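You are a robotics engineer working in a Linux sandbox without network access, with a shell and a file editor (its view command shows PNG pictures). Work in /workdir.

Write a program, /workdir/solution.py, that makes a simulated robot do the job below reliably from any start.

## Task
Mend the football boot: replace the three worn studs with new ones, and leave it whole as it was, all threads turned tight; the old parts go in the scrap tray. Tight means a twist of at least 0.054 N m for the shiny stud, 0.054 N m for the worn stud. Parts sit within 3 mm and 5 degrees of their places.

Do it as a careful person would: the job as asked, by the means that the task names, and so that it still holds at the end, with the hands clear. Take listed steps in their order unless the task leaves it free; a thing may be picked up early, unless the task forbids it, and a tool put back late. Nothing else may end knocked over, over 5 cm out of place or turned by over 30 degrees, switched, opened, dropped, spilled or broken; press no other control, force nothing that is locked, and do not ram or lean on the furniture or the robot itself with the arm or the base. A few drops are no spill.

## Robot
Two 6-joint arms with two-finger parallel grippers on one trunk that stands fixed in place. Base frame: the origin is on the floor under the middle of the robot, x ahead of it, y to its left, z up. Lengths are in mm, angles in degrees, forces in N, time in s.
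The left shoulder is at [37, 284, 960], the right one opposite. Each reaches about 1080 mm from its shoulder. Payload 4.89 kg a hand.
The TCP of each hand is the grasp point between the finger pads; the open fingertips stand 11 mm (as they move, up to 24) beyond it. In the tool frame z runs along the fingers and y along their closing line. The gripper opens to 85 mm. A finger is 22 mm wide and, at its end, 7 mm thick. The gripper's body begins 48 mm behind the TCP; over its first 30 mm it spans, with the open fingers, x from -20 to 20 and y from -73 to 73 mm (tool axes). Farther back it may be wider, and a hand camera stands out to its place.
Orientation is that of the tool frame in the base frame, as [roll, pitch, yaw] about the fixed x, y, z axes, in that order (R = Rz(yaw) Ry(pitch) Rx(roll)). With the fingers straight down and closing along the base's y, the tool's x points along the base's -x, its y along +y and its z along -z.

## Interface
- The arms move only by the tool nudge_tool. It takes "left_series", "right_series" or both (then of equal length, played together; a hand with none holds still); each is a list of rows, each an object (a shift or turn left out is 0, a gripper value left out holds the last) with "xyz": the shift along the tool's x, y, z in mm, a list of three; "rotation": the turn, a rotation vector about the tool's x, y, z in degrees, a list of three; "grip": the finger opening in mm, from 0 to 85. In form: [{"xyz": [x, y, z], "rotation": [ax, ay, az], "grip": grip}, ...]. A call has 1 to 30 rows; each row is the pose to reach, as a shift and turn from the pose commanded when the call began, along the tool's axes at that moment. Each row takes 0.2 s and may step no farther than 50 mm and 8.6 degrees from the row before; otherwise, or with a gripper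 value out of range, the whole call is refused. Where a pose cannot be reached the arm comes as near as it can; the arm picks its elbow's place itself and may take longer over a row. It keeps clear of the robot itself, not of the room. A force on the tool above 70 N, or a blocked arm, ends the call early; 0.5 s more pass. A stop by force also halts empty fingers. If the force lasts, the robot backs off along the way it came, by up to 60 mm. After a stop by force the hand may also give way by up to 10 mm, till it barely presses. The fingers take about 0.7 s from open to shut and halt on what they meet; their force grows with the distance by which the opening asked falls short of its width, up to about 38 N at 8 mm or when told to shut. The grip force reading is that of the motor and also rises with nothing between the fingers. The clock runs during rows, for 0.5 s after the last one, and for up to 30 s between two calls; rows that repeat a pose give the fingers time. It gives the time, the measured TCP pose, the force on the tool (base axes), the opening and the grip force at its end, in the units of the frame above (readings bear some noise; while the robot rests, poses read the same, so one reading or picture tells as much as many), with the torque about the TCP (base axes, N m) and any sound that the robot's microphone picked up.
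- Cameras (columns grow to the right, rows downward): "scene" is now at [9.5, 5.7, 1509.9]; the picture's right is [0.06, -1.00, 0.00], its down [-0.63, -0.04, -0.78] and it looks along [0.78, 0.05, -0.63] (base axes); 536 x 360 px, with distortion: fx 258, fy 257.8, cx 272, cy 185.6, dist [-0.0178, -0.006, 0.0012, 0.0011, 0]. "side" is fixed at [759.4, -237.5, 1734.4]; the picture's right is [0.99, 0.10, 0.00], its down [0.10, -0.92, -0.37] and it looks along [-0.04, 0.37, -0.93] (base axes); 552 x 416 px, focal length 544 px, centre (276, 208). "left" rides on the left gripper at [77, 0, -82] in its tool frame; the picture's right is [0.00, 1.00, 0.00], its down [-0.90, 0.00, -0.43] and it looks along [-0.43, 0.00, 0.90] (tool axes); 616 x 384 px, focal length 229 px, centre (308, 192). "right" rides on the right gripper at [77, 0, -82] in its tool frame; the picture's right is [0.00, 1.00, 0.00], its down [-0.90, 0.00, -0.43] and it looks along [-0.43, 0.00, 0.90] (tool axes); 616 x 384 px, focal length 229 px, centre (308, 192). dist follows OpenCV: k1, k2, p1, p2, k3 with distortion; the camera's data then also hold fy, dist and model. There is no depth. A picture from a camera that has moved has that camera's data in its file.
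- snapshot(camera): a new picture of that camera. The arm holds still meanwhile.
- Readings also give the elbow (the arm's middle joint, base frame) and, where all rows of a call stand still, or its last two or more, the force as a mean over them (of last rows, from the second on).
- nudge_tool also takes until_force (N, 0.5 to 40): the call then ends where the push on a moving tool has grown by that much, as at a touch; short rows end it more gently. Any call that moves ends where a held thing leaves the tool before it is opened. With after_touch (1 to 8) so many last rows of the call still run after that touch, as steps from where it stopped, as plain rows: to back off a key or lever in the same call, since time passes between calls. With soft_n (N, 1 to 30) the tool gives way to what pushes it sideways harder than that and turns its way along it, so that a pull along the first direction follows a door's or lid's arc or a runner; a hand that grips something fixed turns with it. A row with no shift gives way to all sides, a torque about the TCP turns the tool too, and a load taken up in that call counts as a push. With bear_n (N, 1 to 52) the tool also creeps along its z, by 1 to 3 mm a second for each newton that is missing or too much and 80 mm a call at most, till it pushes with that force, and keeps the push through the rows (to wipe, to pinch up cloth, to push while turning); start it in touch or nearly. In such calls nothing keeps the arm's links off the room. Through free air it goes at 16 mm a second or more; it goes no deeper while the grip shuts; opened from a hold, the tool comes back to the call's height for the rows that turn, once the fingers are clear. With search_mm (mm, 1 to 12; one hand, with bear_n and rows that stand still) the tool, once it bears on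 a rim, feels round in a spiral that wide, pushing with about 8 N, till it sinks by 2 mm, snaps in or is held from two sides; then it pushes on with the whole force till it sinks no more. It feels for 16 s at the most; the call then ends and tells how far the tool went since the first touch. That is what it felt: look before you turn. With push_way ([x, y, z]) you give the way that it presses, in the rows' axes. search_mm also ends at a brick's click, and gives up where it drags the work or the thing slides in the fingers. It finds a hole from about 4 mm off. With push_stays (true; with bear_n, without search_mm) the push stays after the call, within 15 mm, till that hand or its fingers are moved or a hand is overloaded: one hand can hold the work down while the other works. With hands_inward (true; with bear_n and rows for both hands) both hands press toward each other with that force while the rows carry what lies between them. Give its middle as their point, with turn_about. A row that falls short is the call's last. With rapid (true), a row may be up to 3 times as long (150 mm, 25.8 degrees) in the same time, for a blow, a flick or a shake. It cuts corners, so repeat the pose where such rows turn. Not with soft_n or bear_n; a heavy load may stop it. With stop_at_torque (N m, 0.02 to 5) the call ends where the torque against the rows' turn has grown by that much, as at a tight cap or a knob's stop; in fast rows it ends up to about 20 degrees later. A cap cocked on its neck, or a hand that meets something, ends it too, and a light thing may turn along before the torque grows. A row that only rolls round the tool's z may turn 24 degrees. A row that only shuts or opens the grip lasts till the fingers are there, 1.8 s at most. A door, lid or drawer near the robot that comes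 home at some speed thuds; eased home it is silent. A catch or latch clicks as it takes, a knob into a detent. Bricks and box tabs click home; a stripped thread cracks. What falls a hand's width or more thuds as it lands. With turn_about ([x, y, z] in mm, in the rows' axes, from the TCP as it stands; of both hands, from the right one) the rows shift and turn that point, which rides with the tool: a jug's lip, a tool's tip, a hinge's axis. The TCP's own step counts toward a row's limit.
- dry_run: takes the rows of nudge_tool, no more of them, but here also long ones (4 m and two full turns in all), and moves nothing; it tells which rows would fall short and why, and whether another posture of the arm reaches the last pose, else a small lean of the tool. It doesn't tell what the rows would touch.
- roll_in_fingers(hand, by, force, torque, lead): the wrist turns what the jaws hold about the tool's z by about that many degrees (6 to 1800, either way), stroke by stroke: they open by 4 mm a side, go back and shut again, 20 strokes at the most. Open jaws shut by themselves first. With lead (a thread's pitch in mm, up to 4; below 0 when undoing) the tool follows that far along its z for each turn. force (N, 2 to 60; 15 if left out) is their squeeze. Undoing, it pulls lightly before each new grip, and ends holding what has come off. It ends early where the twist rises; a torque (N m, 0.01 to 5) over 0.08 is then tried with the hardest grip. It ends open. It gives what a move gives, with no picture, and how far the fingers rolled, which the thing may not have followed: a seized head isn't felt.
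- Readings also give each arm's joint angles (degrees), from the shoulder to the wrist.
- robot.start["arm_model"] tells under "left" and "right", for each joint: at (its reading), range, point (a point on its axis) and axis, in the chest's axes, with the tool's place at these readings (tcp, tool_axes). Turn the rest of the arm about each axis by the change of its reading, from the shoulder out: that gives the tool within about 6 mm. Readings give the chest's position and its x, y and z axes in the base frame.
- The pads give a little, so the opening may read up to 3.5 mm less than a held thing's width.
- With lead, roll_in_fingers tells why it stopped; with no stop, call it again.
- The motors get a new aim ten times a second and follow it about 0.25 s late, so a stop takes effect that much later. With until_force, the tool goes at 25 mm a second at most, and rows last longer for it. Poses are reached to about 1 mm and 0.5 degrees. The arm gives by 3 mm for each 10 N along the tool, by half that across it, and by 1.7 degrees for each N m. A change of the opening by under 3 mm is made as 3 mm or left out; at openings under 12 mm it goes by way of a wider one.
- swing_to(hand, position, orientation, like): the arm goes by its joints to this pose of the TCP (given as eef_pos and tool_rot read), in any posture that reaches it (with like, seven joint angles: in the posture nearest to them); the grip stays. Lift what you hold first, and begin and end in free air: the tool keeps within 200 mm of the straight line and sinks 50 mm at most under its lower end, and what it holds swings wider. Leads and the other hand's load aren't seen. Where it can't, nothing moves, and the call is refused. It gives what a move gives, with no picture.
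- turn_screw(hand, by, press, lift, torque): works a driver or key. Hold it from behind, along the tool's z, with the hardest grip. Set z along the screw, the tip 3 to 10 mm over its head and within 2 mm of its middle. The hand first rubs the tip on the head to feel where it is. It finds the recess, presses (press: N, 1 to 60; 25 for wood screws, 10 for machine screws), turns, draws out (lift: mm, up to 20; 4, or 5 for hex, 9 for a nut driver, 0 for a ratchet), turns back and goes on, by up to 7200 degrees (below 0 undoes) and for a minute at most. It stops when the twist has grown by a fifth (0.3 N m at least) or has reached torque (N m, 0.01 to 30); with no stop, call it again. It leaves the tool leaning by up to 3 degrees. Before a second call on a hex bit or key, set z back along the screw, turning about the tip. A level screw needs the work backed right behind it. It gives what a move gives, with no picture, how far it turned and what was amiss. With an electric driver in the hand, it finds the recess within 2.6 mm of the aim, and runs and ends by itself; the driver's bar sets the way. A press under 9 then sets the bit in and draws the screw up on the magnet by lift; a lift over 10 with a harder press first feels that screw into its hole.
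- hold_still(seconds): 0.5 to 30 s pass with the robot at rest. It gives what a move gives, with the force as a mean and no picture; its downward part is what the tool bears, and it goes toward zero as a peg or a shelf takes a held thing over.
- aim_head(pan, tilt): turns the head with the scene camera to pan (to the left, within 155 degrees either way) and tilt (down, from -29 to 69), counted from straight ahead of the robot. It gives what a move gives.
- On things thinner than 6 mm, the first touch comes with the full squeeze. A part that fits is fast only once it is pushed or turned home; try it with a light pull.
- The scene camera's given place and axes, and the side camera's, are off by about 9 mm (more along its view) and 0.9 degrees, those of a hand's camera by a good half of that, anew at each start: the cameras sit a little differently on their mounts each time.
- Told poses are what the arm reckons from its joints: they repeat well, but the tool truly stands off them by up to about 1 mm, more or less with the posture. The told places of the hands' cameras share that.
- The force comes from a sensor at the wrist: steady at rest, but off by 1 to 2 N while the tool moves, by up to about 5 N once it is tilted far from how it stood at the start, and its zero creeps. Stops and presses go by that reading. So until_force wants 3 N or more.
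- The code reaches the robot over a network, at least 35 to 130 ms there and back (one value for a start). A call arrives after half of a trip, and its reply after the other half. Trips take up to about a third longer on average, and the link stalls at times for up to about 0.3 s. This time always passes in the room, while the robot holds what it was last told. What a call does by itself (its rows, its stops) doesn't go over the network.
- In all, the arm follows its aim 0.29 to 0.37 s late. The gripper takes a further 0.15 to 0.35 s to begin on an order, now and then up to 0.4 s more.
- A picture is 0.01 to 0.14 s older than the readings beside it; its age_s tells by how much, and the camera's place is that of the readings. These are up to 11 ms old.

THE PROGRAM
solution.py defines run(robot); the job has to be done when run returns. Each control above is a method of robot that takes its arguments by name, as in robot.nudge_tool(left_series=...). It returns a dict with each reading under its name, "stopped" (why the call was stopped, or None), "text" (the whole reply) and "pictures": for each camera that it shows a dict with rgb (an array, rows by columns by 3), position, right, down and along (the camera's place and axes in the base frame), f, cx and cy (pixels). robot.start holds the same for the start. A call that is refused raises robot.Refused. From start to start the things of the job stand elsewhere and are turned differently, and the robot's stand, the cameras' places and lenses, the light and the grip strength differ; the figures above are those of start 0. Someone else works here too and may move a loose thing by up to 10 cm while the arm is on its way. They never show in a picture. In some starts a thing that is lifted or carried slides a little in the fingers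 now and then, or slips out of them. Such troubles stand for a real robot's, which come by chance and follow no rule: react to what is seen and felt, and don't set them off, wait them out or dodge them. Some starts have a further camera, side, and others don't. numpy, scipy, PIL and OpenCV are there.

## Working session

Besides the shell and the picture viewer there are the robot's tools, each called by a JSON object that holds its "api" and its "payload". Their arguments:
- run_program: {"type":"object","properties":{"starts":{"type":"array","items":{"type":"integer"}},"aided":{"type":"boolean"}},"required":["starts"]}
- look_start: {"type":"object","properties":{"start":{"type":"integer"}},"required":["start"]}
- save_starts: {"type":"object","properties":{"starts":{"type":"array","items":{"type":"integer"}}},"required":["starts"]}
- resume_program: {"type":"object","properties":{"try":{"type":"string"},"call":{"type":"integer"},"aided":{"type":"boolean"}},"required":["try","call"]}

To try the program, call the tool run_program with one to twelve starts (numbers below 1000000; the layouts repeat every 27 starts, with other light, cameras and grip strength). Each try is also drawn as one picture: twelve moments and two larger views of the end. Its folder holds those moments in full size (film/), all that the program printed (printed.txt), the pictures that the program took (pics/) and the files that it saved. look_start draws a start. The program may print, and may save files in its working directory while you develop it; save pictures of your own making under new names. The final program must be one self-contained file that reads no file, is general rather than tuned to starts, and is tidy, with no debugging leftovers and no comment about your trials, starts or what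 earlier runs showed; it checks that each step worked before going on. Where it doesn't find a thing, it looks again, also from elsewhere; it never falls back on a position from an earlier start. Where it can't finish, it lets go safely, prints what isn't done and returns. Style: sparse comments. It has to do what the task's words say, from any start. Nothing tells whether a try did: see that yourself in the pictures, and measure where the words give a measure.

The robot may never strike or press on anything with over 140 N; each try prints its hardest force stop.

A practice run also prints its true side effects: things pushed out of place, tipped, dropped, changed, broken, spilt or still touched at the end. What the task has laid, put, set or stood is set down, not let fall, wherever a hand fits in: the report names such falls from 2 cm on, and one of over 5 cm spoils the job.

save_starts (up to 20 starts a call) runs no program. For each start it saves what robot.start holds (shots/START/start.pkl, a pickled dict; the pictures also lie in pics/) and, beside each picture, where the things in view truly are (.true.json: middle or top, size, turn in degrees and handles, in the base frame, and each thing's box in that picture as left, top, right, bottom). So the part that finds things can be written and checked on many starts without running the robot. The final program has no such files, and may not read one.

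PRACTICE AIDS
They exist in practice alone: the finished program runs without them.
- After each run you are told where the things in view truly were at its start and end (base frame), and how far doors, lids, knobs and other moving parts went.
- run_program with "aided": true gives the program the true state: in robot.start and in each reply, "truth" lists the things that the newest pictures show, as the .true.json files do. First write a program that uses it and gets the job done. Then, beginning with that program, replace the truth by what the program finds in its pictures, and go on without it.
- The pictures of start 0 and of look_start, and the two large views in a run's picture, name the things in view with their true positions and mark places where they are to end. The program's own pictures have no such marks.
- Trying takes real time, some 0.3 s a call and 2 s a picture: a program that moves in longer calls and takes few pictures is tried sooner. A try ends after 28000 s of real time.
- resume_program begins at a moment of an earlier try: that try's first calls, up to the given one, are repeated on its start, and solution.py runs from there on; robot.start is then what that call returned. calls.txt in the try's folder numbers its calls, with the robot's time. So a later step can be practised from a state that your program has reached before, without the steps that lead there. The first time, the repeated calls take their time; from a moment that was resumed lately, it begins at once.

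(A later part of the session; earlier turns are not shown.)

{"api": "run_program", "payload": {"starts": [43,31,28,35,40,41], "aided": true}}

```text
start 43: the program ran to its end; ended at 1527 s after 730 calls; force stops 0; side effects: none; picture: runs/015_start43/film.png
truly, at the start (base frame, mm): shiny stud middle [767.0, -424.0, 749.0], turned 22.0 degrees; shiny stud middle [744.0, -269.0, 909.0], turned -45.0 degrees; shiny stud middle [790.0, -385.0, 909.0], turned -45.0 degrees; shiny stud middle [743.0, -520.0, 749.0], turned 160.0 degrees; shiny stud middle [785.0, -481.0, 750.0], turned -69.0 degrees; shiny stud middle [871.0, -389.0, 909.0], turned -45.0 degrees; worn stud middle [715.0, -298.0, 906.0], turned -45.0 degrees; worn stud middle [831.0, -344.0, 906.0], turned -45.0 degrees; worn stud middle [833.0, -427.0, 906.0], turned -45.0 degrees; scrap tray top [951.0, -294.0, 745.0], turned -45.0 degrees; dauber brush middle [569.0, -588.0, 787.0], turned -135.0 degrees; dauber brush middle [626.0, -531.0, 787.0], turned -135.0 degrees; black cream jar middle [577.0, -486.0, 769.0], turned -45.0 degrees; shine brush middle [494.0, -513.0, 768.0], turned -45.0 degrees; brown cream jar middle [522.0, -431.0, 769.0], turned -45.0 degrees; shine caddy middle [592.0, -554.0, 754.0], turned -45.0 degrees
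truly, at the end (base frame, mm): shiny stud middle [714.0, -299.0, 909.0], turned 177.0 degrees; shiny stud middle [743.0, -270.0, 909.0], turned -45.0 degrees; shiny stud middle [789.0, -386.0, 909.0], turned -45.0 degrees; shiny stud middle [830.0, -345.0, 909.0], turned 176.0 degrees; shiny stud middle [832.0, -428.0, 909.0], turned 109.0 degrees; shiny stud middle [871.0, -389.0, 909.0], turned -45.0 degrees; worn stud middle [950.0, -296.0, 754.0], turned 0.0 degrees; worn stud middle [974.0, -322.0, 753.0], turned -21.0 degrees; worn stud middle [928.0, -272.0, 754.0], turned -15.0 degrees; scrap tray top [951.0, -294.0, 745.0], turned -45.0 degrees; brown cream jar middle [522.0, -431.0, 769.0], turned -45.0 degrees; shine brush middle [494.0, -513.0, 768.0], turned -45.0 degrees; black cream jar middle [577.0, -486.0, 769.0], turned -45.0 degrees; dauber brush middle [626.0, -531.0, 787.0], turned -135.0 degrees; dauber brush middle [569.0, -588.0, 787.0], turned -135.0 degrees
truly, parts that move: brown carton right top flap turns from 90 (shut) to 0 (open) degrees: -0 at the start, -0 to -0 on the way, -0 at the end; brown carton right bottom flap turns from 90 (shut) to 0 (open) degrees: -0 at the start, -0 to -0 on the way, -0 at the end; brown carton back bottom flap turns from 90 (shut) to 0 (open) degrees: 0 at the start, 0 to 0 on the way, 0 at the end; brown carton right wall turns from 90 (shut) to 0 (open) degrees: 2 at the start, 2 to 2 on the way, 2 at the end; brown carton back top flap turns from 90 (shut) to 0 (open) degrees: 0 at the start, 0 to 0 on the way, 0 at the end
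3;
      true err [ 0.7 -0.9 -0.4] tilt 90
   track 5 0.74 [-0.4  0.5] 0.2
pick [ 789.2 -186.2  748.6] merit 8.0 lean 64 open 29 short -0.6 True [ 0.1 -3.7 -0.2]
   held 0.87 w18.5 [-2.9  0.  26.3] [-0.44 -0.01 -0.9 ] moved [-0.4  0.4 -0.3] 1
      true centre err (tool) [-0.2 -0.2  0.7] tilt 0 mine 1
insert [0. 0. 0.] True [-0.4  0.1  0.3] sweep 80 lean 26 [0.  0.5 0.5]
   pull 2.0: 5.0
== [568] t=1227.2 drive_home [ 714. -298.]
   track 5 0.70 [-0.4 -0.2] 0.1
   stud in: 1.06 True [ 1.  -0.5 -0.2] flat -4
strokes right [ 714.5 -298.6  901.7] sweep 340 lean 0 t 1235.3
   grip 80 w16.0 e0.0 F[1.5 2.9 0.5]
   grip 80 w16.0 e0.5 F[-0.1 -0.2  0.2]
   pull 2.0: 4.9
   twist 2149 -0.060 w16.0 [ 0.4 -0.3 -0.3]
   twist 2152 0.080 w16.0 [ 0.  -0.4  0. ]
   twist 2153 0.110 w16.0 [-0.4 -0.2 -0.5]
   twist 2155 0.110 w16.0 [ 0.2 -0.1 -0.3]
   twist 2156 0.120 w16.0 [-0.1 -0.2 -0.3]
   twist 2158 0.110 w16.0 [0.4 0.1 0. ]
   twist 2159 0.100 w16.0 [ 0.4  0.2 -0.2]
   twist 2161 0.200 w16.0 [ 0.2  0.3 -0.3]
tight at 2161
== [627] t=1349.8 _insp
   track 6 0.81 [-0.1 -0.9] -0.1
   stud in: 1.02 True [ 0.2 -0.9  0.1] flat 1
   track 6 0.78 [ 0.3 -0.4] 0.0
   stud in: 0.93 True [ 0.2 -0.2 -0.4] flat 3
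   track 6 0.83 [0.1 0. ] -0.1
   stud in: 1.02 True [ 0.2 -0.2 -0.2] flat 2
   loose worn tray [ 950.  -295.8  756.4] t0 1.06; worn tray [ 928.4 -272.6  756.4] t0 1.04; worn tray [ 974.  -323.3  755.1] t41 0.97;
   track 5 0.79 [-0.6  0.8] 0.1
strokes right [ 789.1 -386.4  901.7] sweep 336 lean 0 t 1418.3
   grip 2160 w16.0 e0.6 F[1.4 2.  0. ]
   grip 2160 w16.0 e0.1 F[-0.6 -0.3 -0.4]
   twist 2160 -0.010 w16.0 [ 0.4 -0.3 -0.2]
   twist 2162 0.250 w16.5 [ 0.1 -0.2 -0.1]
OLD [ 789. -386.  902.] True 2162.5
   track 4 0.85 [ 0.4 -0.1] 0.5
strokes right [ 870.8 -390.2  901.7] sweep 336 lean 0 t 1454.1
   grip 2160 w16.5 e1.0 F[ 1.4  2.4 -0.4]
   grip 2160 w16.5 e0.3 F[ 0.9 -0.6 -0.2]
   twist 2160 -0.080 w16.5 [-0.1 -0.7 -0.4]
   twist 2162 0.080 w16.0 [ 0.5 -0.8 -0.1]
   twist 2164 0.090 w16.0 [ 0.1 -0.3 -0.4]
   twist 2166 0.130 w16.0 [ 0.5 -0.6 -0.4]
   twist 2167 0.220 w16.0 [-0.1 -0.4  0.1]
OLD [ 870. -389.  902.] True 2167.0
   track 4 0.87 [0.7 1. ] -0.8
strokes right [ 743.  -270.2  901.7] sweep 340 lean 0 t 1493.9
   grip 2160 w16.0 e0.4 F[-1.3  2.2  0.5]
   grip 2160 w16.0 e-0.3 F[ 0.6 -0.4 -0.1]
   twist 2160 0.010 w16.0 [ 2.3  2.  -0.6]
   twist 2162 0.340 w16.5 [-0.1 -0.8  0. ]
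OLD [ 743. -270.  902.] True 2162.5
The boot is mended.
wall 1962 cpu 108 sim 1527.1

start 31: the program ran to its end; ended at 1937 s after 912 calls; force stops 0; side effects: none; picture: runs/015_start31/film.png
truly, at the start (base frame, mm): shiny stud middle [784.0, -247.0, 749.0], turned -54.0 degrees; shiny stud middle [716.0, -65.0, 909.0], turned 0.0 degrees; shiny stud middle [831.0, -114.0, 909.0], turned 0.0 degrees; shiny stud middle [903.0, -176.0, 749.0], turned 94.0 degrees; shiny stud middle [901.0, -217.0, 749.0], turned -74.0 degrees; shiny stud middle [891.0, -59.0, 909.0], turned 0.0 degrees; worn stud middle [716.0, -106.0, 906.0], turned 0.0 degrees; worn stud middle [831.0, -56.0, 906.0], turned 0.0 degrees; worn stud middle [891.0, -113.0, 906.0], turned 0.0 degrees; scrap tray top [794.0, 65.0, 745.0], turned 0.0 degrees; brown cream jar middle [674.0, -336.0, 769.0], turned 0.0 degrees; shine brush middle [712.0, -413.0, 768.0], turned 0.0 degrees; thumb nut middle [658.0, -512.0, 747.0], turned -90.0 degrees; black cream jar middle [752.0, -336.0, 769.0], turned 0.0 degrees; spacer middle [658.0, -568.0, 757.0], turned -90.0 degrees; navy cream jar middle [673.0, 163.0, 761.0], turned -90.0 degrees
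truly, at the end (base frame, mm): shiny stud middle [891.0, -113.0, 909.0], turned 105.0 degrees; shiny stud middle [716.0, -65.0, 909.0], turned 0.0 degrees; shiny stud middle [831.0, -114.0, 909.0], turned 0.0 degrees; shiny stud middle [716.0, -106.0, 909.0], turned 156.0 degrees; shiny stud middle [831.0, -56.0, 909.0], turned -162.0 degrees; shiny stud middle [891.0, -59.0, 909.0], turned 0.0 degrees; worn stud middle [793.0, 65.0, 754.0], turned 105.0 degrees; worn stud middle [827.0, 65.0, 754.0], turned 90.0 degrees; worn stud middle [764.0, 61.0, 753.0], turned -83.0 degrees; scrap tray top [794.0, 65.0, 745.0], turned 0.0 degrees; brown cream jar middle [674.0, -336.0, 769.0], turned 0.0 degrees
truly, parts that move: brown carton right wall turns from 90 (shut) to 0 (open) degrees: 2 at the start, 2 to 2 on the way, 2 at the end; brown carton right top flap turns from 90 (shut) to 0 (open) degrees: -0 at the start, -0 to -0 on the way, -0 at the end; brown carton right bottom flap turns from 90 (shut) to 0 (open) degrees: -0 at the start, -0 to -0 on the way, -0 at the end; brown carton back bottom flap turns from 90 (shut) to 0 (open) degrees: 0 at the start, 0 to 0 on the way, 0 at the end; brown carton back top flap turns from 90 (shut) to 0 (open) degrees: 0 at the start, 0 to 0 on the way, 0 at the end
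0.4 -0.9  1.4] sweep 80 lean 27 [ 0.4 -0.5  2.3]
   pull 2.0: 2.9
   pull 3.5: 9.9
== [717] t=1590.2 drive_home [ 715. -107.]
   track 4 0.64 [1.1 1.2] 0.2
   stud in: 1.06 True [ 0.6 -0.3 -0.4] flat -5
strokes right [ 716.5 -105.8  902.3] sweep 340 lean 0 t 1597.1
   grip 80 w16.0 e0.5 F[-2.7  2.1  0.4]
   grip 80 w16.0 e0.0 F[-4.  -0.4  0.8]
   pull 2.0: 3.7
   twist 2201 -0.110 w16.0 [-0.7 -0.5  0.1]
   twist 2203 0.080 w16.0 [-0.2 -0.7 -0.1]
   twist 2205 0.080 w16.0 [-0.8 -0.5 -0.1]
   twist 2206 0.080 w16.0 [-0.4 -0.6 -0.1]
   twist 2208 0.080 w16.0 [-0.4 -0.9 -0.1]
   twist 2209 0.090 w16.0 [-0.4 -0.4 -0.1]
   twist 2211 0.110 w16.0 [-0.8 -0.9 -0.1]
   twist 2212 0.115 w16.0 [-0.5 -0.6  0.3]
   twist 2214 0.235 w16.3 [-0.5  0.1  0.4]
tight at 2214
== [782] t=1722.5 _insp
   track 6 0.76 [-0.8 -0.3] -0.0
   stud in: 1.03 True [-0.  -0.8 -1.2] flat -1
   track 4 0.84 [ 0.  -0.5] 0.2
   stud in: 0.91 True [-0.1 -0.  -0.2] flat 5
   track 4 0.81 [ 0.1 -0.1] 0.2
   stud in: 0.96 True [ 0.  -0.3 -0.9] flat -3
   track 6 0.89 [1.2 0. ] -0.4
survey left 12 [ 4.  -0.3  3.5  0.2 -0.2 -0.2] boss 902.3 mat 741.5 {'plate': array([795., -85.]), 'rack': array([ 819., -206.]), 'tray': array([796.,  64.])} [('s', 831.5, -55.8), ('s', 716.5, -106.1), ('s', 891.1, -113.4), ('s', 831.2, -115.1), ('s', 716.5, -65.5), ('s', 891.2, -60.2)]
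   loose worn tray [793.6  64.1 756.3] t0 1.07; worn tray [827.8  64.1 756.4] t0 1.06; worn tray [765.7  60.3 754.9] t42 0.90;
   track 5 0.81 [0.2 0.2] 0.1
strokes right [ 831.4 -114.9  902.3] sweep 336 lean 0 t 1834.9
   grip 2160 w16.0 e0.9 F[-3.8  1.7  0.6]
   grip 2160 w16.0 e-0.1 F[-0.6 -0.8 -0.1]
   twist 2160 0.000 w16.0 [-0.9 -0.6 -0.2]
   twist 2162 0.170 w16.0 [-0.8 -0.8  0.3]
OLD [ 831. -114.  902.] True 2162.5
   track 3 0.83 [-1.1 -0. ] -0.4
strokes right [715.4 -65.6 902.3] sweep 340 lean 0 t 1867.9
   grip 2160 w16.0 e0.4 F[-0.5  2.5  0. ]
   grip 2160 w16.0 e-0.8 F[ 2.5 -0.3 -0.3]
   grip 2160 w16.0 e-0.6 F[-0.9 -0.3  0.3]
   twist 2160 -0.020 w16.0 [-0.9 -0.3  0.3]
   twist 2162 0.120 w16.0 [-1.2 -0.7 -0.3]
   twist 2164 0.235 w16.3 [-0.8 -0.6  0.2]
OLD [716. -65. 902.] True 2164.0
   track 5 0.80 [-0.4  1.5] 0.7
strokes right [889.7 -59.7 902.3] sweep 140 lean 14 t 1904.2
   grip 2160 w16.0 e1.4 F[0.7 2.  0.3]
   grip 2160 w16.0 e-0.4 F[ 2.5 -2.9  0.8]
   twist 2160 0.001 w16.0 [-0.3 -0.3  0.6]
   twist 2162 0.240 w16.3 [-0.6 -0.1  1. ]
OLD [891. -59. 902.] True 2162.5
The boot is mended.
wall 2515 cpu 183 sim 1937.1

start 28: the program ran to its end; ended at 1787 s after 821 calls; force stops 0; side effects: none; picture: runs/015_start28/film.png
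truly, at the start (base frame, mm): shiny stud middle [903.0, -16.0, 749.0], turned 97.0 degrees; shiny stud middle [716.0, 135.0, 909.0], turned 0.0 degrees; shiny stud middle [831.0, 86.0, 909.0], turned 0.0 degrees; shiny stud middle [884.0, 43.0, 749.0], turned 79.0 degrees; shiny stud middle [732.0, 36.0, 749.0], turned 125.0 degrees; shiny stud middle [891.0, 141.0, 909.0], turned 0.0 degrees; worn stud middle [716.0, 94.0, 906.0], turned 0.0 degrees; worn stud middle [831.0, 144.0, 906.0], turned 0.0 degrees; worn stud middle [891.0, 87.0, 906.0], turned 0.0 degrees; scrap tray top [835.0, 258.0, 745.0], turned 0.0 degrees; navy cream jar middle [673.0, 363.0, 761.0], turned -90.0 degrees; football boot middle [819.0, 115.0, 822.0], turned 0.0 degrees; suede brush middle [783.0, 363.0, 760.0], turned -2.0 degrees; brown cream jar middle [674.0, -136.0, 769.0], turned 0.0 degrees; brown carton right bottom flap middle [683.0, 505.0, 745.0], turned to -0.0 degrees (shut 90.0, open 0.0); shine brush middle [712.0, -213.0, 768.0], turned 0.0 degrees
truly, at the end (base frame, mm): shiny stud middle [831.0, 144.0, 909.0], turned 168.0 degrees; shiny stud middle [716.0, 135.0, 909.0], turned 0.0 degrees; shiny stud middle [831.0, 86.0, 909.0], turned 0.0 degrees; shiny stud middle [716.0, 94.0, 909.0], turned 173.0 degrees; shiny stud middle [891.0, 87.0, 909.0], turned 21.0 degrees; shiny stud middle [891.0, 141.0, 909.0], turned 0.0 degrees; worn stud middle [836.0, 258.0, 754.0], turned 90.0 degrees; worn stud middle [868.0, 258.0, 754.0], turned 90.0 degrees; worn stud middle [805.0, 259.0, 753.0], turned -40.0 degrees; scrap tray top [835.0, 258.0, 745.0], turned 0.0 degrees; spacer middle [658.0, -368.0, 757.0], turned -90.0 degrees; navy cream jar middle [673.0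, 363.0, 761.0], turned -90.0 degrees
truly, parts that move: brown carton right bottom flap turns from 90 (shut) to 0 (open) degrees: -0 at the start, -0 to -0 on the way, -0 at the end; brown carton right top flap turns from 90 (shut) to 0 (open) degrees: -0 at the start, -0 to -0 on the way, -0 at the end; brown carton back top flap turns from 90 (shut) to 0 (open) degrees: 0 at the start, 0 to 0 on the way, 0 at the end; brown carton right wall turns from 90 (shut) to 0 (open) degrees: 2 at the start, 2 to 2 on the way, 2 at the end; brown carton back bottom flap turns from 90 (shut) to 0 (open) degrees: 0 at the start, 0 to 0 on the way, 0 at the end
rr (tool) [ 0.2  0.6 -1.3] tilt 94 mine 92
set down True 1.5 [693.2 230.6 771.3]
== [628] t=1421.8 supply [716.  94.]
   loose new table [693.7 231.  748.8] t90 1.20;
      true err [ 0.5 -0.2 -0.2] tilt 90
   track 5 0.82 [ 0.6 -0.1] -0.0
pick [693.7 231.  748.8] merit 5.4 lean 52 open 29 short -0.6 True [ 0.  -1.8  4.4]
   held 1.34 w18.4 [-0.6 -0.1 27.3] [ 0.62  0.01 -0.79] moved [-0.3 -0.6 -0.2] 0
      true centre err (tool) [-0.2 -0.   1. ] tilt 0 mine 0
insert [0. 0. 0.] True [-0.1  0.1  0.1] sweep 80 lean 38 [ 1.1 -2.1  1.2]
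   pull 2.0: 2.0
   pull 3.5: 8.8
== [665] t=1492.8 drive_home [716.  94.]
   track 3 0.99 [-0.3 -0.4] 0.1
   stud in: 1.09 True [0.2 0.7 0.1] flat -3
strokes left [716.1  94.5 901.8] sweep 336 lean 0 t 1500.6
   grip 80 w16.0 e-0.4 F[ 0.  -1.   2.7]
   grip 80 w16.0 e0.1 F[ 0.4 -0.9  2.4]
   pull 2.0: 3.3
   pull 3.5: 8.2
   twist 2151 -0.060 w16.0 [-0.8 -1.5  2.8]
   twist 2153 0.080 w16.0 [-0.5 -1.  -0.5]
   twist 2155 0.100 w16.0 [-0.9 -1.2 -0.8]
   twist 2156 0.130 w16.0 [-0.5 -0.8 -0.7]
   twist 2158 0.110 w16.0 [-0.5 -1.2 -0.3]
   twist 2159 0.130 w16.0 [-0.1 -1.2 -0.6]
   twist 2161 0.155 w16.0 [-0.2 -0.9 -0.8]
tight at 2161
== [724] t=1621.1 _insp
   track 6 1.00 [0.2 0. ] -0.0
   stud in: 1.19 True [-0.3 -0.1  0. ] flat 3
   track 5 0.91 [-0.1 -0.1] -0.0
   stud in: 0.96 True [ 0.2  0.1 -0.7] flat 4
   track 6 0.92 [-0.1 -0. ] 0.0
   stud in: 1.03 True [-0.1  0.  -0.2] flat 3
   loose worn tray [836.2 257.8 755.7] t0 1.15; worn tray [867.3 257.9 755.8] t0 1.15; worn tray [805.7 259.5 754.2] t36 0.98;
   track 6 0.99 [0.2 0.1] -0.1
strokes left [831.   86.1 901.8] sweep 340 lean 0 t 1687.2
   grip 2160 w16.0 e-0.4 F[ 0.  -0.8  3.5]
   grip 2160 w16.0 e0.2 F[-3.3 -0.9  3.1]
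   twist 2160 -0.010 w16.0 [ 0.2 -0.6  2.7]
   twist 2162 0.234 w16.3 [ 0.6 -1.   2.4]
OLD [831.  86. 902.] True 2162.5
   track 4 0.99 [0.1 0.1] 0.0
strokes left [890.6 141.1 901.8] sweep 340 lean 0 t 1720.4
   grip 2160 w16.0 e-0.5 F[ 0.8 -0.6  2.6]
   grip 2160 w16.0 e-0.1 F[ 0.4 -0.7  2.9]
   twist 2160 0.010 w16.0 [-0.1 -0.5  2.4]
   twist 2162 0.165 w16.0 [ 0.6 -1.   2.5]
OLD [891. 141. 902.] True 2162.5
   track 6 0.90 [-0.3 -0. ] 0.1
strokes left [715.6 135.3 901.8] sweep 336 lean 0 t 1754.5
   grip 2160 w16.0 e-0.3 F[ 0.6 -0.8  2.2]
   grip 2160 w16.0 e-0.4 F[ 0.7 -0.8  2.2]
   twist 2160 -0.030 w16.0 [-0.6  2.1  2.3]
   twist 2162 0.195 w16.3 [ 0.9 -1.   3. ]
OLD [716. 135. 902.] True 2162.5
The boot is mended.
wall 2300 cpu 125 sim 1786.5

start 35: the program ran to its end; ended at 2251 s after 1009 calls; force stops 0; side effects: none; picture: runs/015_start35/film.png
truly, at the start (base frame, mm): shiny stud middle [733.0, -83.0, 749.0], turned 100.0 degrees; shiny stud middle [716.0, 35.0, 909.0], turned 0.0 degrees; shiny stud middle [831.0, -14.0, 909.0], turned 0.0 degrees; shiny stud middle [881.0, -68.0, 750.0], turned -87.0 degrees; shiny stud middle [863.0, -105.0, 768.0], turned -90.0 degrees; shiny stud middle [891.0, 41.0, 909.0], turned 0.0 degrees; worn stud middle [716.0, -6.0, 906.0], turned 0.0 degrees; worn stud middle [831.0, 44.0, 906.0], turned 0.0 degrees; worn stud middle [891.0, -13.0, 906.0], turned 0.0 degrees; scrap tray top [843.0, 159.0, 745.0], turned -4.0 degrees; navy cream jar middle [673.0, 263.0, 761.0], turned -90.0 degrees; brown cream jar middle [674.0, -236.0, 769.0], turned 0.0 degrees; brown carton right bottom flap middle [683.0, 405.0, 745.0], turned to -0.0 degrees (shut 90.0, open 0.0); brown carton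 back bottom flap middle [679.0, 440.0, 752.0], turned to 0.0 degrees (shut 90.0, open 0.0); shine brush middle [712.0, -313.0, 768.0], turned 0.0 degrees; suede brush middle [783.0, 263.0, 760.0], turned -2.0 degrees
truly, at the end (base frame, mm): shiny stud middle [831.0, 43.0, 909.0], turned 176.0 degrees; shiny stud middle [716.0, 35.0, 909.0], turned 0.0 degrees; shiny stud middle [831.0, -15.0, 909.0], turned 0.0 degrees; shiny stud middle [716.0, -6.0, 909.0], turned 149.0 degrees; shiny stud middle [891.0, -14.0, 909.0], turned -35.0 degrees; shiny stud middle [891.0, 40.0, 909.0], turned 0.0 degrees; worn stud middle [843.0, 160.0, 754.0], turned 75.0 degrees; worn stud middle [875.0, 159.0, 754.0], turned 75.0 degrees; worn stud middle [813.0, 159.0, 753.0], turned 28.0 degrees; scrap tray top [843.0, 159.0, 745.0], turned -4.0 degrees; spacer middle [658.0, -468.0, 757.0], turned -90.0 degrees; thumb nut middle [658.0, -412.0, 747.0], turned -90.0 degrees
truly, parts that move: brown carton right bottom flap turns from 90 (shut) to 0 (open) degrees: -0 at the start, -0 to -0 on the way, -0 at the end; brown carton back bottom flap turns from 90 (shut) to 0 (open) degrees: 0 at the start, 0 to 0 on the way, 0 at the end; brown carton right top flap turns from 90 (shut) to 0 (open) degrees: -0 at the start, -0 to -0 on the way, -0 at the end; brown carton right wall turns from 90 (shut) to 0 (open) degrees: 2 at the start, 2 to 2 on the way, 2 at the end
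 True 0.6 [688.  125.  768.3]
== [807] t=1848.4 supply [716.  -5.]
   loose new table [687.9 126.2 749.5] t90 1.13;
      true err [0.7 0.  0.5] tilt 90
   track 5 0.82 [-0.4 -0.5] 0.3
pick [687.9 126.2 749.5] merit 5.5 lean 52 open 29 short -0.6 True [ 0.3 -2.   2.5]
   held 1.23 w18.2 [ 0.  -0.1 27.5] [ 0.61  0.03 -0.79] moved [ 0.2 -0.   0.1] 1
      true centre err (tool) [ 1.3  0.3 -0.2] tilt 1 mine 1
insert [0. 0. 0.] True [0.4 0.2 1.3] sweep 80 lean 38 [ 0.  -0.5  0. ]
   pull 2.0: 3.3
   pull 3.5: 5.0
== [844] t=1922.8 drive_home [716.  -5.]
   track 2 0.84 [-0.3  0.2] 0.0
   stud in: 1.04 True [ 0.8 -0.1 -0.1] flat 1
strokes left [716.2  -5.1 902.3] sweep 336 lean 0 t 1930.6
   grip 80 w16.0 e-0.5 F[-0.5 -1.7 -0.1]
   grip 80 w16.0 e0.0 F[-0.2 -1.3 -0.5]
   pull 2.0: 4.7
   twist 2149 -0.070 w16.0 [-1.1 -1.3 -0.2]
   twist 2152 0.080 w16.0 [-0.8 -1.8 -2.7]
   twist 2153 0.070 w16.0 [-1.1 -1.8 -3.7]
   twist 2155 0.100 w16.0 [-1.5 -1.7 -2.8]
   twist 2156 0.100 w16.0 [-1.6 -1.8 -3.2]
   twist 2158 0.110 w16.0 [-1.2 -1.7 -3.2]
   twist 2159 0.130 w16.0 [-0.7 -1.2 -2.6]
   twist 2161 0.240 w16.3 [-0.6 -1.2 -3.5]
tight at 2161
== [904] t=2056.3 _insp
   track 3 0.85 [0.  0.5] -0.3
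   stud in: 1.07 True [0.  0.3 0.3] flat 3
   track 5 0.95 [0.1 0.2] 0.2
   stud in: 0.95 True [-0.1  0.4 -0.2] flat 0
   track 6 0.93 [ 0.1 -0.3] 0.0
   stud in: 1.14 True [-0.1 -0.1 -0.6] flat 6
   loose worn tray [843.  161.  755.9] t0 1.18; worn tray [874.8 159.7 755.8] t0 1.18; worn tray [813.6 158.5 754.7] t41 0.91;
   track 5 0.89 [-0.4  0.3] 0.0
strokes right [830.5 -13.6 902.3] sweep 340 lean 0 t 2126.3
   grip 2160 w16.0 e-0.0 F[ 0.2 -0.3  1.4]
   grip 2160 w16.0 e0.2 F[0.4 0.8 1. ]
   twist 2160 -0.010 w16.0 [0.  0.6 0.8]
   twist 2162 0.210 w16.3 [0.1 0.5 0.9]
OLD [830. -14. 902.] True 2162.5
   track 6 0.71 [-0.3  0.2] 0.2
strokes right [715.2  35.9 902.3] sweep 340 lean 0 t 2167.7
   grip 2160 w16.0 e-0.3 F[0.2 0.2 1.1]
   grip 2160 w16.0 e-0.2 F[-3.9  1.1  0.8]
   twist 2160 -0.002 w16.0 [-3.3 -1.3  1. ]
   twist 2162 0.155 w16.3 [0.1 0.9 0.9]
OLD [716.  36. 902.] True 2162.5
   track 4 0.99 [ 0.7 -0.3] -0.0
strokes left [890.7  41.7 902.3] sweep 120 lean 14 t 2212.3
   grip 2160 w16.0 e-0.3 F[ 0.1 -5.1  0.5]
   grip 2160 w16.0 e-0.2 F[-1.6 -2.1  0.4]
   twist 2160 -0.055 w16.0 [ 1.  -3.3  0. ]
   twist 2162 0.140 w16.0 [-1.5 -1.3 -0.2]
   twist 2164 0.200 w16.0 [-1.6 -1.4 -0.1]
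OLD [891.  41. 902.] True 2164.0
The boot is mended.
wall 2821 cpu 153 sim 2250.8

start 40: the program ran to its end; ended at 2713 s after 1207 calls; force stops 0; side effects: none; picture: runs/015_start40/film.png
truly, at the start (base frame, mm): shiny stud middle [837.0, -15.0, 749.0], turned 79.0 degrees; shiny stud middle [716.0, 85.0, 909.0], turned 0.0 degrees; shiny stud middle [831.0, 36.0, 909.0], turned 0.0 degrees; shiny stud middle [739.0, -72.0, 751.0], turned 111.0 degrees; shiny stud middle [748.0, -18.0, 752.0], turned 102.0 degrees; shiny stud middle [891.0, 91.0, 909.0], turned 0.0 degrees; worn stud middle [716.0, 44.0, 906.0], turned 0.0 degrees; worn stud middle [831.0, 94.0, 906.0], turned 0.0 degrees; worn stud middle [891.0, 37.0, 906.0], turned 0.0 degrees; scrap tray top [818.0, 205.0, 745.0], turned 0.0 degrees; navy cream jar middle [673.0, 313.0, 761.0], turned -90.0 degrees; suede brush middle [783.0, 313.0, 760.0], turned -2.0 degrees; brown carton right bottom flap middle [683.0, 455.0, 745.0], turned to -0.0 degrees (shut 90.0, open 0.0); brown carton back bottom flap middle [679.0, 490.0, 752.0], turned to 0.0 degrees (shut 90.0, open 0.0); brown carton right wall middle [773.0, 455.0, 745.0], turned to 2.0 degrees (shut 90.0, open 0.0); brown carton back wall middle [773.0, 490.0, 752.0], turned to 178.0 degrees (shut 90.0, open 0.0)
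truly, at the end (base frame, mm): shiny stud middle [831.0, 95.0, 909.0], turned 129.0 degrees; shiny stud middle [716.0, 86.0, 909.0], turned 0.0 degrees; shiny stud middle [831.0, 37.0, 909.0], turned 0.0 degrees; shiny stud middle [739.0, -72.0, 751.0], turned 111.0 degrees; shiny stud middle [891.0, 38.0, 909.0], turned 151.0 degrees; shiny stud middle [891.0, 92.0, 909.0], turned 0.0 degrees; worn stud middle [819.0, 205.0, 754.0], turned 90.0 degrees; worn stud middle [852.0, 205.0, 754.0], turned 90.0 degrees; worn stud middle [787.0, 202.0, 753.0], turned 41.0 degrees; scrap tray top [818.0, 205.0, 745.0], turned 0.0 degrees; scrap tray middle [818.0, 205.0, 754.0], turned 0.0 degrees; football boot middle [818.0, 66.0, 822.0], turned 0.0 degrees; lace box middle [910.0, 313.0, 753.0], turned 2.0 degrees; suede brush middle [783.0, 313.0, 760.0], turned -2.0 degrees; navy cream jar middle [673.0, 313.0, 761.0], turned -90.0 degrees; brown carton right top flap middle [863.0, 455.0, 745.0], turned to -0.0 degrees (shut 90.0, open 0.0)
truly, parts that move: brown carton right bottom flap turns from 90 (shut) to 0 (open) degrees: -0 at the start, -0 to -0 on the way, -0 at the end; brown carton back bottom flap turns from 90 (shut) to 0 (open) degrees: 0 at the start, 0 to 0 on the way, 0 at the end; brown carton right wall turns from 90 (shut) to 0 (open) degrees: 2 at the start, 2 to 2 on the way, 2 at the end; brown carton back wall turns from 90 (shut) to 0 (open) degrees: 178 at the start, 178 to 178 on the way, 178 at the end; brown carton right top flap turns from 90 (shut) to 0 (open) degrees: -0 at the start, -0 to -0 on the way, -0 at the end; brown carton back top flap turns from 90 (shut) to 0 (open) degrees: 0 at the start, 0 to 0 on the way, 0 at the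 end
e seen
== [984] t=2212.9 use
   track 5 0.71 [-0.1 -0. ] 0.0
survey left 14 [ -3.   -1.6 -13.4  -0.1  -0.5  -0.1] boss 900.7 mat 739.9 {'plate': array([794.,  67.]), 'rack': array([817., -55.]), 'tray': array([818., 205.])} [('e', 715.1, 44.0), ('s', 830.3, 95.1), ('s', 889.7, 37.7), ('s', 830.3, 36.7), ('s', 715.4, 85.2), ('s', 889.8, 92.2)]
== [1014] t=2265.7 supply [715.  44.]
   loose
   loose
   loose
   loose
   loose worn tray [818.3 205.  754.7] t0 0.91; worn tray [851.6 205.7 755. ] t0 0.86;
   loose worn tray [851.6 205.6 754.5] t0 1.09;
   loose
   loose
Trouble: no new stud is to be seen
== [1114] t=2499.5 use
   track 5 0.73 [0.1 0. ] 0.1
survey left 14 [ -3.   -1.6 -13.4  -0.1  -0.5  -0.1] boss 900.7 mat 739.9 {'plate': array([794.,  67.]), 'rack': array([817., -55.]), 'tray': array([818., 205.])} [('e', 715.2, 43.8), ('s', 830.3, 95.1), ('s', 889.9, 37.8), ('s', 830.5, 36.7), ('s', 715.4, 85.0), ('s', 889.9, 92.3)]
== [1144] t=2551.8 supply [715.  44.]
   loose
   loose
   loose
   loose
   loose worn tray [818.1 205.  755. ] t0 0.92; worn tray [851.3 205.6 754.9] t0 0.88; worn tray [787.5 201.8 753.4] t42 0.68;
Traceback (most recent call last):
  File "solution.py", line 1918, in run
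    else: _run(robot)
          ~~~~^^^^^^^
  File "solution.py", line 1827, in run
    job.work()
    ~~~~~~~~^^
  File "solution.py", line 1809, in work
    step[0](*step[1:])
    ~~~~~~~^^^^^^^^^^^
  File "solution.py", line 1689, in supply
    stud = self.choose_loose(NEW, socket)
  File "solution.py", line 1895, in _choose_loose
    s=_choose(job,shape,socket); T=true_studs(job)
  File "solution.py", line 1535, in choose_loose
    self.search(shape)
    ~~~~~~~~~~~^^^^^^^
  File "solution.py", line 1493, in search
    self.look_around(place)
    ~~~~~~~~~~~~~~~~^^^^^^^
  File "solution.py", line 1469, in look_around
    views = [view for x in (-45, 45) for view in self.pictures(place + x * along + 20 * UP, 220, 3)]
                                                 ~~~~~~~~~~~~~^^^^^^^^^^^^^^^^^^^^^^^^^^^^^^^^^^^^^
  File "solution.py", line 1372, in pictures
    views.append(self.arm.look())
                 ~~~~~~~~~~~~~^^
  File "solution.py", line 230, in look
    return View(self.robot.snapshot(camera=self.side)["pictures"][self.side], self)
                ~~~~~~~~~~~~~~~~~~~^^^^^^^^^^^^^^^^^^
  File "solution.py", line 1851, in g
    if s.last['time']>CAP: raise Cap()
                           ^^^^^^^^^^^
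<run_path>.Cap
wall 3436 cpu 481 sim 2713.0

start 41: the program ran to its end; ended at 2701 s after 1349 calls; force stops 0; side effects: stud4 is still touched; picture: runs/015_start41/film.png
truly, at the start (base frame, mm): shiny stud middle [761.0, -89.0, 749.0], turned 115.0 degrees; shiny stud middle [716.0, 85.0, 909.0], turned 0.0 degrees; shiny stud middle [831.0, 36.0, 909.0], turned 0.0 degrees; shiny stud middle [789.0, -18.0, 749.0], turned 176.0 degrees; shiny stud middle [839.0, -21.0, 751.0], turned 5.0 degrees; shiny stud middle [891.0, 91.0, 909.0], turned 0.0 degrees; worn stud middle [716.0, 44.0, 906.0], turned 0.0 degrees; worn stud middle [831.0, 94.0, 906.0], turned 0.0 degrees; worn stud middle [891.0, 37.0, 906.0], turned 0.0 degrees; scrap tray top [838.0, 213.0, 745.0], turned 1.0 degrees; shine brush middle [712.0, -263.0, 768.0], turned 0.0 degrees; brown cream jar middle [674.0, -186.0, 769.0], turned 0.0 degrees; thumb nut middle [658.0, -362.0, 747.0], turned -90.0 degrees; spacer middle [658.0, -418.0, 757.0], turned -90.0 degrees; black cream jar middle [752.0, -186.0, 769.0], turned 0.0 degrees; thumb nut middle [720.0, -362.0, 747.0], turned -90.0 degrees
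truly, at the end (base frame, mm): shiny stud middle [897.0, 34.0, 914.0], turned 110.0 degrees; shiny stud middle [723.0, 87.0, 909.0], turned -2.0 degrees; shiny stud middle [837.0, 35.0, 909.0], turned -2.0 degrees; shiny stud middle [839.0, 93.0, 909.0], turned 163.0 degrees; shiny stud middle [723.0, 46.0, 944.0], turned 58.0 degrees; shiny stud middle [898.0, 88.0, 909.0], turned -1.0 degrees; worn stud middle [839.0, 213.0, 754.0], turned 90.0 degrees; worn stud middle [871.0, 215.0, 754.0], turned 90.0 degrees; worn stud middle [810.0, 210.0, 753.0], turned 43.0 degrees; scrap tray top [838.0, 213.0, 745.0], turned 1.0 degrees; football boot middle [825.0, 64.0, 822.0], turned -2.0 degrees; stud rack middle [835.0, -56.0, 751.0], turned 0.0 degrees; black cream jar middle [752.0, -186.0, 769.0], turned 0.0 degrees; brown cream jar middle [674.0, -186.0, 769.0], turned 0.0 degrees; dauber brush middle [818.0, -183.0, 787.0], turned -90.0 degrees; scrap tray middle [838.0, 213.0, 754.0], turned 1.0 degrees
truly, parts that move: brown carton right top flap turns from 90 (shut) to 0 (open) degrees: -0 at the start, -0 to -0 on the way, -0 at the end; brown carton right wall turns from 90 (shut) to 0 (open) degrees: 2 at the start, 2 to 2 on the way, 2 at the end; brown carton right bottom flap turns from 90 (shut) to 0 (open) degrees: -0 at the start, -0 to -0 on the way, -0 at the end; brown carton back top flap turns from 90 (shut) to 0 (open) degrees: 0 at the start, 0 to 0 on the way, 0 at the end; brown carton back bottom flap turns from 90 (shut) to 0 (open) degrees: 0 at the start, 0 to 0 on the way, 0 at the end
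0
pick [700.6 -31.8 749.3] merit 4.2 lean 60 open 29 short -0.4 True [ 2.7 -0.5  3.1]
   held 0.92 w18.5 [ 2.4 -0.1 27.9] [-0.82  0.03 -0.57] moved [ 0.9 -0.5  0.5] 13
      true centre err (tool) [0.5 0.6 1.4] tilt 3 mine 13
Trouble: a stud slipped out of the fingers
== [1261] t=2517.5 use
   track 4 0.89 [-0.4 -0.2] -0.0
survey left 12 [ 1.   2.4  5.2 -0.   0.4  0.3] boss 901.3 mat 740.5 {'plate': array([802.,  66.]), 'rack': array([834., -55.]), 'tray': array([838., 213.])} [('e', 721.7, 45.8), ('s', 837.5, 92.2), ('e', 896.2, 33.7), ('s', 836.6, 34.7), ('s', 723.2, 87.1), ('s', 897.9, 87.8)]
== [1286] t=2557.5 look_for_lost
   loose new boot [747.5  48.7 903.7] t90 1.07;
== [1298] t=2573.7 supply [722.  46.]
   loose new boot [747.4  48.5 903.8] t90 1.24;
      true err [-0.3  0.2 -0.2] tilt 90
pick [747.4  48.5 903.8] merit 12.9 lean 1 open 33 short -2.8 False [ 0.1 -0.1  3.9]
   held 1.03 w22.7 [ 7.1 -5.2 17. ] [-0.71  0.7   0.04] moved [-0.7 -0.1  0.7] 3
      true centre err (tool) [-0.2 -0.5  1.7] tilt 91 mine 92
set down True -0.8 [678.3 176.  765.3]
== [1321] t=2635.1 supply [722.  46.]
   loose new table [681.2 174.1 749.6] t90 0.98;
      true err [-0.1 -0.7  0.6] tilt 90
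   track 4 0.90 [-0.5 -0.1] -0.0
pick [681.2 174.1 749.6] merit 7.3 lean 60 open 29 short -0.4 True [ 1.3 -0.2  3.8]
   held 0.70 w18.5 [-0.1 -0.4 26.8] [-0.5   0.09 -0.86] moved [ 0.1 -0.5  0.1] 5
      true centre err (tool) [0.3 1.3 0.1] tilt 1 mine 5
Traceback (most recent call last):
  File "solution.py", line 1918, in run
    else: _run(robot)
          ~~~~^^^^^^^
  File "solution.py", line 1827, in run
    job.work()
    ~~~~~~~~^^
  File "solution.py", line 1809, in work
    step[0](*step[1:])
    ~~~~~~~^^^^^^^^^^^
  File "solution.py", line 1696, in supply
    self.start_thread(socket)
    ~~~~~~~~~~~~~~~~~^^^^^^^^
  File "solution.py", line 1723, in start_thread
    touched = arm.touch(aim + np.r_[above:6:-3, 5:-5.5:-0.8][:, None] * UP, R)
  File "solution.py", line 220, in touch
    return self.play([(p, R) for p in path], until_force=4) is not None
           ~~~~~~~~~^^^^^^^^^^^^^^^^^^^^^^^^^^^^^^^^^^^^^^^
  File "solution.py", line 202, in play
    self.read(self.robot.nudge_tool(**{self.side + "_series": rows}, **options))
              ~~~~~~~~~~~~~~~~~~~~~^^^^^^^^^^^^^^^^^^^^^^^^^^^^^^^^^^^^^^^^^^^^
  File "solution.py", line 1851, in g
    if s.last['time']>CAP: raise Cap()
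                           ^^^^^^^^^^^
<run_path>.Cap
wall 3267 cpu 336 sim 2700.6
```

```bash
cd /workdir; for s in 43 31 28 35; do echo "#### $s"; grep -n "Trouble\|heard\|^insert\|^pick\|true err" runs/015_start$s/printed.txt | cut -c1-130; done
```

```text
#### 43
47:      true err [ 0.8 -0.7  0.1] tilt 106
48:pick [ 785.1 -482.1  749.9] merit 12.4 lean 13 open 33 short -0.9 True [0.  0.1 0.7]
54:      true err [-0.6 -0.4  0.9] tilt 90
56:pick [ 784.  -190.7  749.9] merit 8.8 lean 64 open 29 short -0.4 True [ 0.3 -3.8 -0.4]
59:insert [0. 0. 0.] True [-0.1 -0.5 -0. ] sweep 80 lean 23 [ 0.6 -1.8 -0.4]
63:insert [-3.  1.  0.] True [-0.   0.   0.2] sweep 80 lean 23 [ 0.  -1.3 -0.8]
67:insert [ 3. -1.  0.] True [ 0.1 -0.2 -0.4] sweep 80 lean 23 [ 1.6 -3.4 -1.6]
90:      true err [-0.2 -0.4  0.6] tilt 90
91:pick [ 821.4 -508.9  749.6] merit 13.5 lean 0 open 33 short -0.5 True [-0.2 -0.1  0.5]
97:      true err [ 0.9 -1.4  1.3] tilt 90
99:pick [ 826.5 -214.7  750.2] merit 7.1 lean 64 open 29 short -0.4 True [-0.8 -3.9 -0.5]
102:insert [0. 0. 0.] True [ 0.6 -0.4  0.6] sweep 80 lean 24 [ 0.3 -1.2 -1. ]
124:      true err [ 0.3 -0.8  0.8] tilt 90
125:pick [ 767.6 -425.5  749.8] merit 7.2 lean 17 open 33 short -0.5 True [ 0.3 -0.5  0.3]
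131:      true err [ 0.7 -0.9 -0.4] tilt 90
133:pick [ 789.2 -186.2  748.6] merit 8.0 lean 64 open 29 short -0.6 True [ 0.1 -3.7 -0.2]
136:insert [0. 0. 0.] True [-0.4  0.1  0.3] sweep 80 lean 26 [0.  0.5 0.5]
#### 31
52:      true err [-0.4  0.5  1.8] tilt 90
53:pick [ 784.1 -247.1  750.7] merit 12.8 lean 1 open 33 short -0.7 True [-0.7 -0.5  0.6]
56:Trouble: a stud slipped out of the fingers
64:      true err [0.5 0.5 1.2] tilt 90
66:pick [ 711.7 -203.6  750.2] merit 5.5 lean 52 open 25 short -0.8 True [ 0.1 -1.   3.1]
69:insert [0. 0. 0.] True [ 0.1 -0.4  0.2] sweep 80 lean 38 [-0.8 -0.1  1.6]
89:      true err [-0.4 -0.3  1.6] tilt 90
90:pick [ 900.8 -218.   750.6] merit 11.0 lean 2 open 29 short -1.0 True [-0.2 -0.2  0.4]
96:      true err [ 0.5 -1.7 -0. ] tilt 90
98:pick [673.8  18.8 749. ] merit 7.9 lean 64 open 29 short -0.6 True [-1.2 -1.3  0.6]
101:insert [0. 0. 0.] True [0.2 0.7 0.1] sweep 80 lean 26 [ 0.1 -0.1  1.3]
124:      true err [-1.1  0.2  1.7] tilt 90
125:pick [ 964.7 -222.1  750.6] merit 13.3 lean 5 open 33 short -1.0 True [-0.2  0.1  0.9]
131:      true err [-0.2 -0.1  1.7] tilt 90
133:pick [686.1  19.3 750.7] merit 8.3 lean 64 open 25 short -0.7 True [-0.9 -1.4  1.1]
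136:insert [0. 0. 0.] True [ 0.7 -0.1  1.5] sweep 80 lean 27 [-0.1 -0.7  2.2]
140:insert [-2. -3.  0.] True [-0.5  0.2  1.5] sweep 80 lean 27 [ 0.  -0.2  2.5]
144:insert [2. 3. 0.] True [ 0.3 -0.4  1.5] sweep 80 lean 27 [-0.2 -0.3  2.6]
148:insert [ 2. -3.  0.] True [-0.2  0.7  1.5] sweep 80 lean 27 [-0.1 -0.2  2.3]
152:insert [-2.  3.  0.] True [ 0.4 -0.9  1.4] sweep 80 lean 27 [ 0.4 -0.5  2.3]
#### 28
49:      true err [-0.1 -0.2  0.4] tilt 90
50:pick [732.5  36.3 749.4] merit 12.3 lean 11 open 33 short -1.0 True [ 0.4 -0.8  1.6]
56:      true err [-0.2 -0.4  0.2] tilt 90
58:pick [680.  253.5 749.2] merit 7.6 lean 60 open 29 short -0.7 True [ 0.3 -1.2  3.3]
61:insert [0. 0. 0.] True [ 1.1 -0.   0.4] sweep 80 lean 30 [ 4.8 -3.2  1.9]
83:      true err [-0.5 -0.5  0.2] tilt 90
84:pick [902.4 -15.6 749.2] merit 12.8 lean 11 open 33 short -0.9 True [ 0.  -0.6  2.9]
90:      true err [-0.2 -0.2  0.3] tilt 90
92:pick [728.3 228.4 749.2] merit 6.6 lean 60 open 25 short -0.7 True [-1.4 -1.9  3.1]
95:insert [0. 0. 0.] True [-0.1 -0.2  0.6] sweep 80 lean 33 [-0.2 -0.8  2.9]
115:      true err [-0.9  0.   1.3] tilt 90
116:pick [883.9  42.9 750.3] merit 10.5 lean 20 open 33 short -0.5 True [-0.3  0.   0.7]
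122:      true err [ 0.5 -0.2 -0.2] tilt 90
124:pick [693.7 231.  748.8] merit 5.4 lean 52 open 29 short -0.6 True [ 0.  -1.8  4.4]
127:insert [0. 0. 0.] True [-0.1  0.1  0.1] sweep 80 lean 38 [ 1.1 -2.1  1.2]
#### 35
48:      true err [0.3 1.  1.1] tilt 0
50:pick [ 863.3 -104.   770. ] merit 10.4 lean 16 open 25 short -0.8 True [0.3 0.7 1.5]
53:insert [0. 0. 0.] True [-0.5  0.1  3. ] sweep 80 lean 18 [0.2 0.5 0.5]
57:insert [-3. -2.  0.] True [ 0.  -0.4  4.8] sweep 80 lean 18 [0.8 0.2 0.5]
61:insert [3. 2. 0.] True [0.  0.2 4.7] sweep 80 lean 18 [0.3 0.3 0.7]
65:insert [-0. -3.  0.] True [-0.3 -0.1  4.5] sweep 80 lean 18 [0.2 0.2 0.4]
69:insert [0. 3. 0.] True [ 0.2 -0.3  5.9] sweep 80 lean 18 [0.2 0.2 0.1]
73:insert [ 3. -2.  0.] True [-0.4  0.3  6.1] sweep 80 lean 18 [0.2 0.2 0.6]
77:insert [-3.  2.  0.] True [ 0.1 -0.3  5.9] sweep 80 lean 18 [0.2 0.1 0.8]
81:Trouble: a new stud does not take the thread
88:      true err [-0.2  0.2 -0.2] tilt 40
90:pick [705.3 118.3 752.5] merit 11.0 lean 52 open 29 short -0.6 True [-0.7 -1.8  2.5]
93:insert [0. 0. 0.] True [-0.2  0.1  0.3] sweep 80 lean 16 [-0.9 -1.   0.3]
108:      true err [0.2 1.2 0.6] tilt 90
109:pick [733.  -81.  749.5] merit 13.1 lean 7 open 33 short -0.8 True [0. 0. 1.]
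115:      true err [-0.7  0.7  0. ] tilt 90
117:pick [685.5 123.9 749. ] merit 7.9 lean 64 open 29 short -0.2 True [ 2.2 -0.3  1.2]
120:insert [0. 0. 0.] True [ 0.8 -0.3  0.7] sweep 80 lean 27 [0.4 0.4 0.7]
124:insert [-3. -1.  0.] True [-0.6 -0.4  0.8] sweep 80 lean 27 [0.2 0.2 0.5]
128:insert [3. 1. 0.] True [0.4 0.2 0.8] sweep 80 lean 27 [0.4 0.3 0.5]
132:insert [-1. -3.  0.] True [0.1 0.7 1. ] sweep 80 lean 27 [0.3 0.6 0.5]
156:      true err [0.6 1.7 0.9] tilt 90
157:pick [881.6 -65.1 749.9] merit 10.7 lean 17 open 29 short -0.6 True [0.3 1.1 1.3]
160:Trouble: a stud slipped out of the fingers
168:      true err [ 0.3 -0.4  0.3] tilt 90
169:pick [614.1 -23.4 748.3] merit 13.5 lean 1 open 33 short -0.7 True [-0.1  0.4  1.3]
175:      true err [0.7 0.  0.5] tilt 90
177:pick [687.9 126.2 749.5] merit 5.5 lean 52 open 29 short -0.6 True [ 0.3 -2.   2.5]
180:insert [0. 0. 0.] True [0.4 0.2 1.3] sweep 80 lean 38 [ 0.  -0.5  0. ]
```

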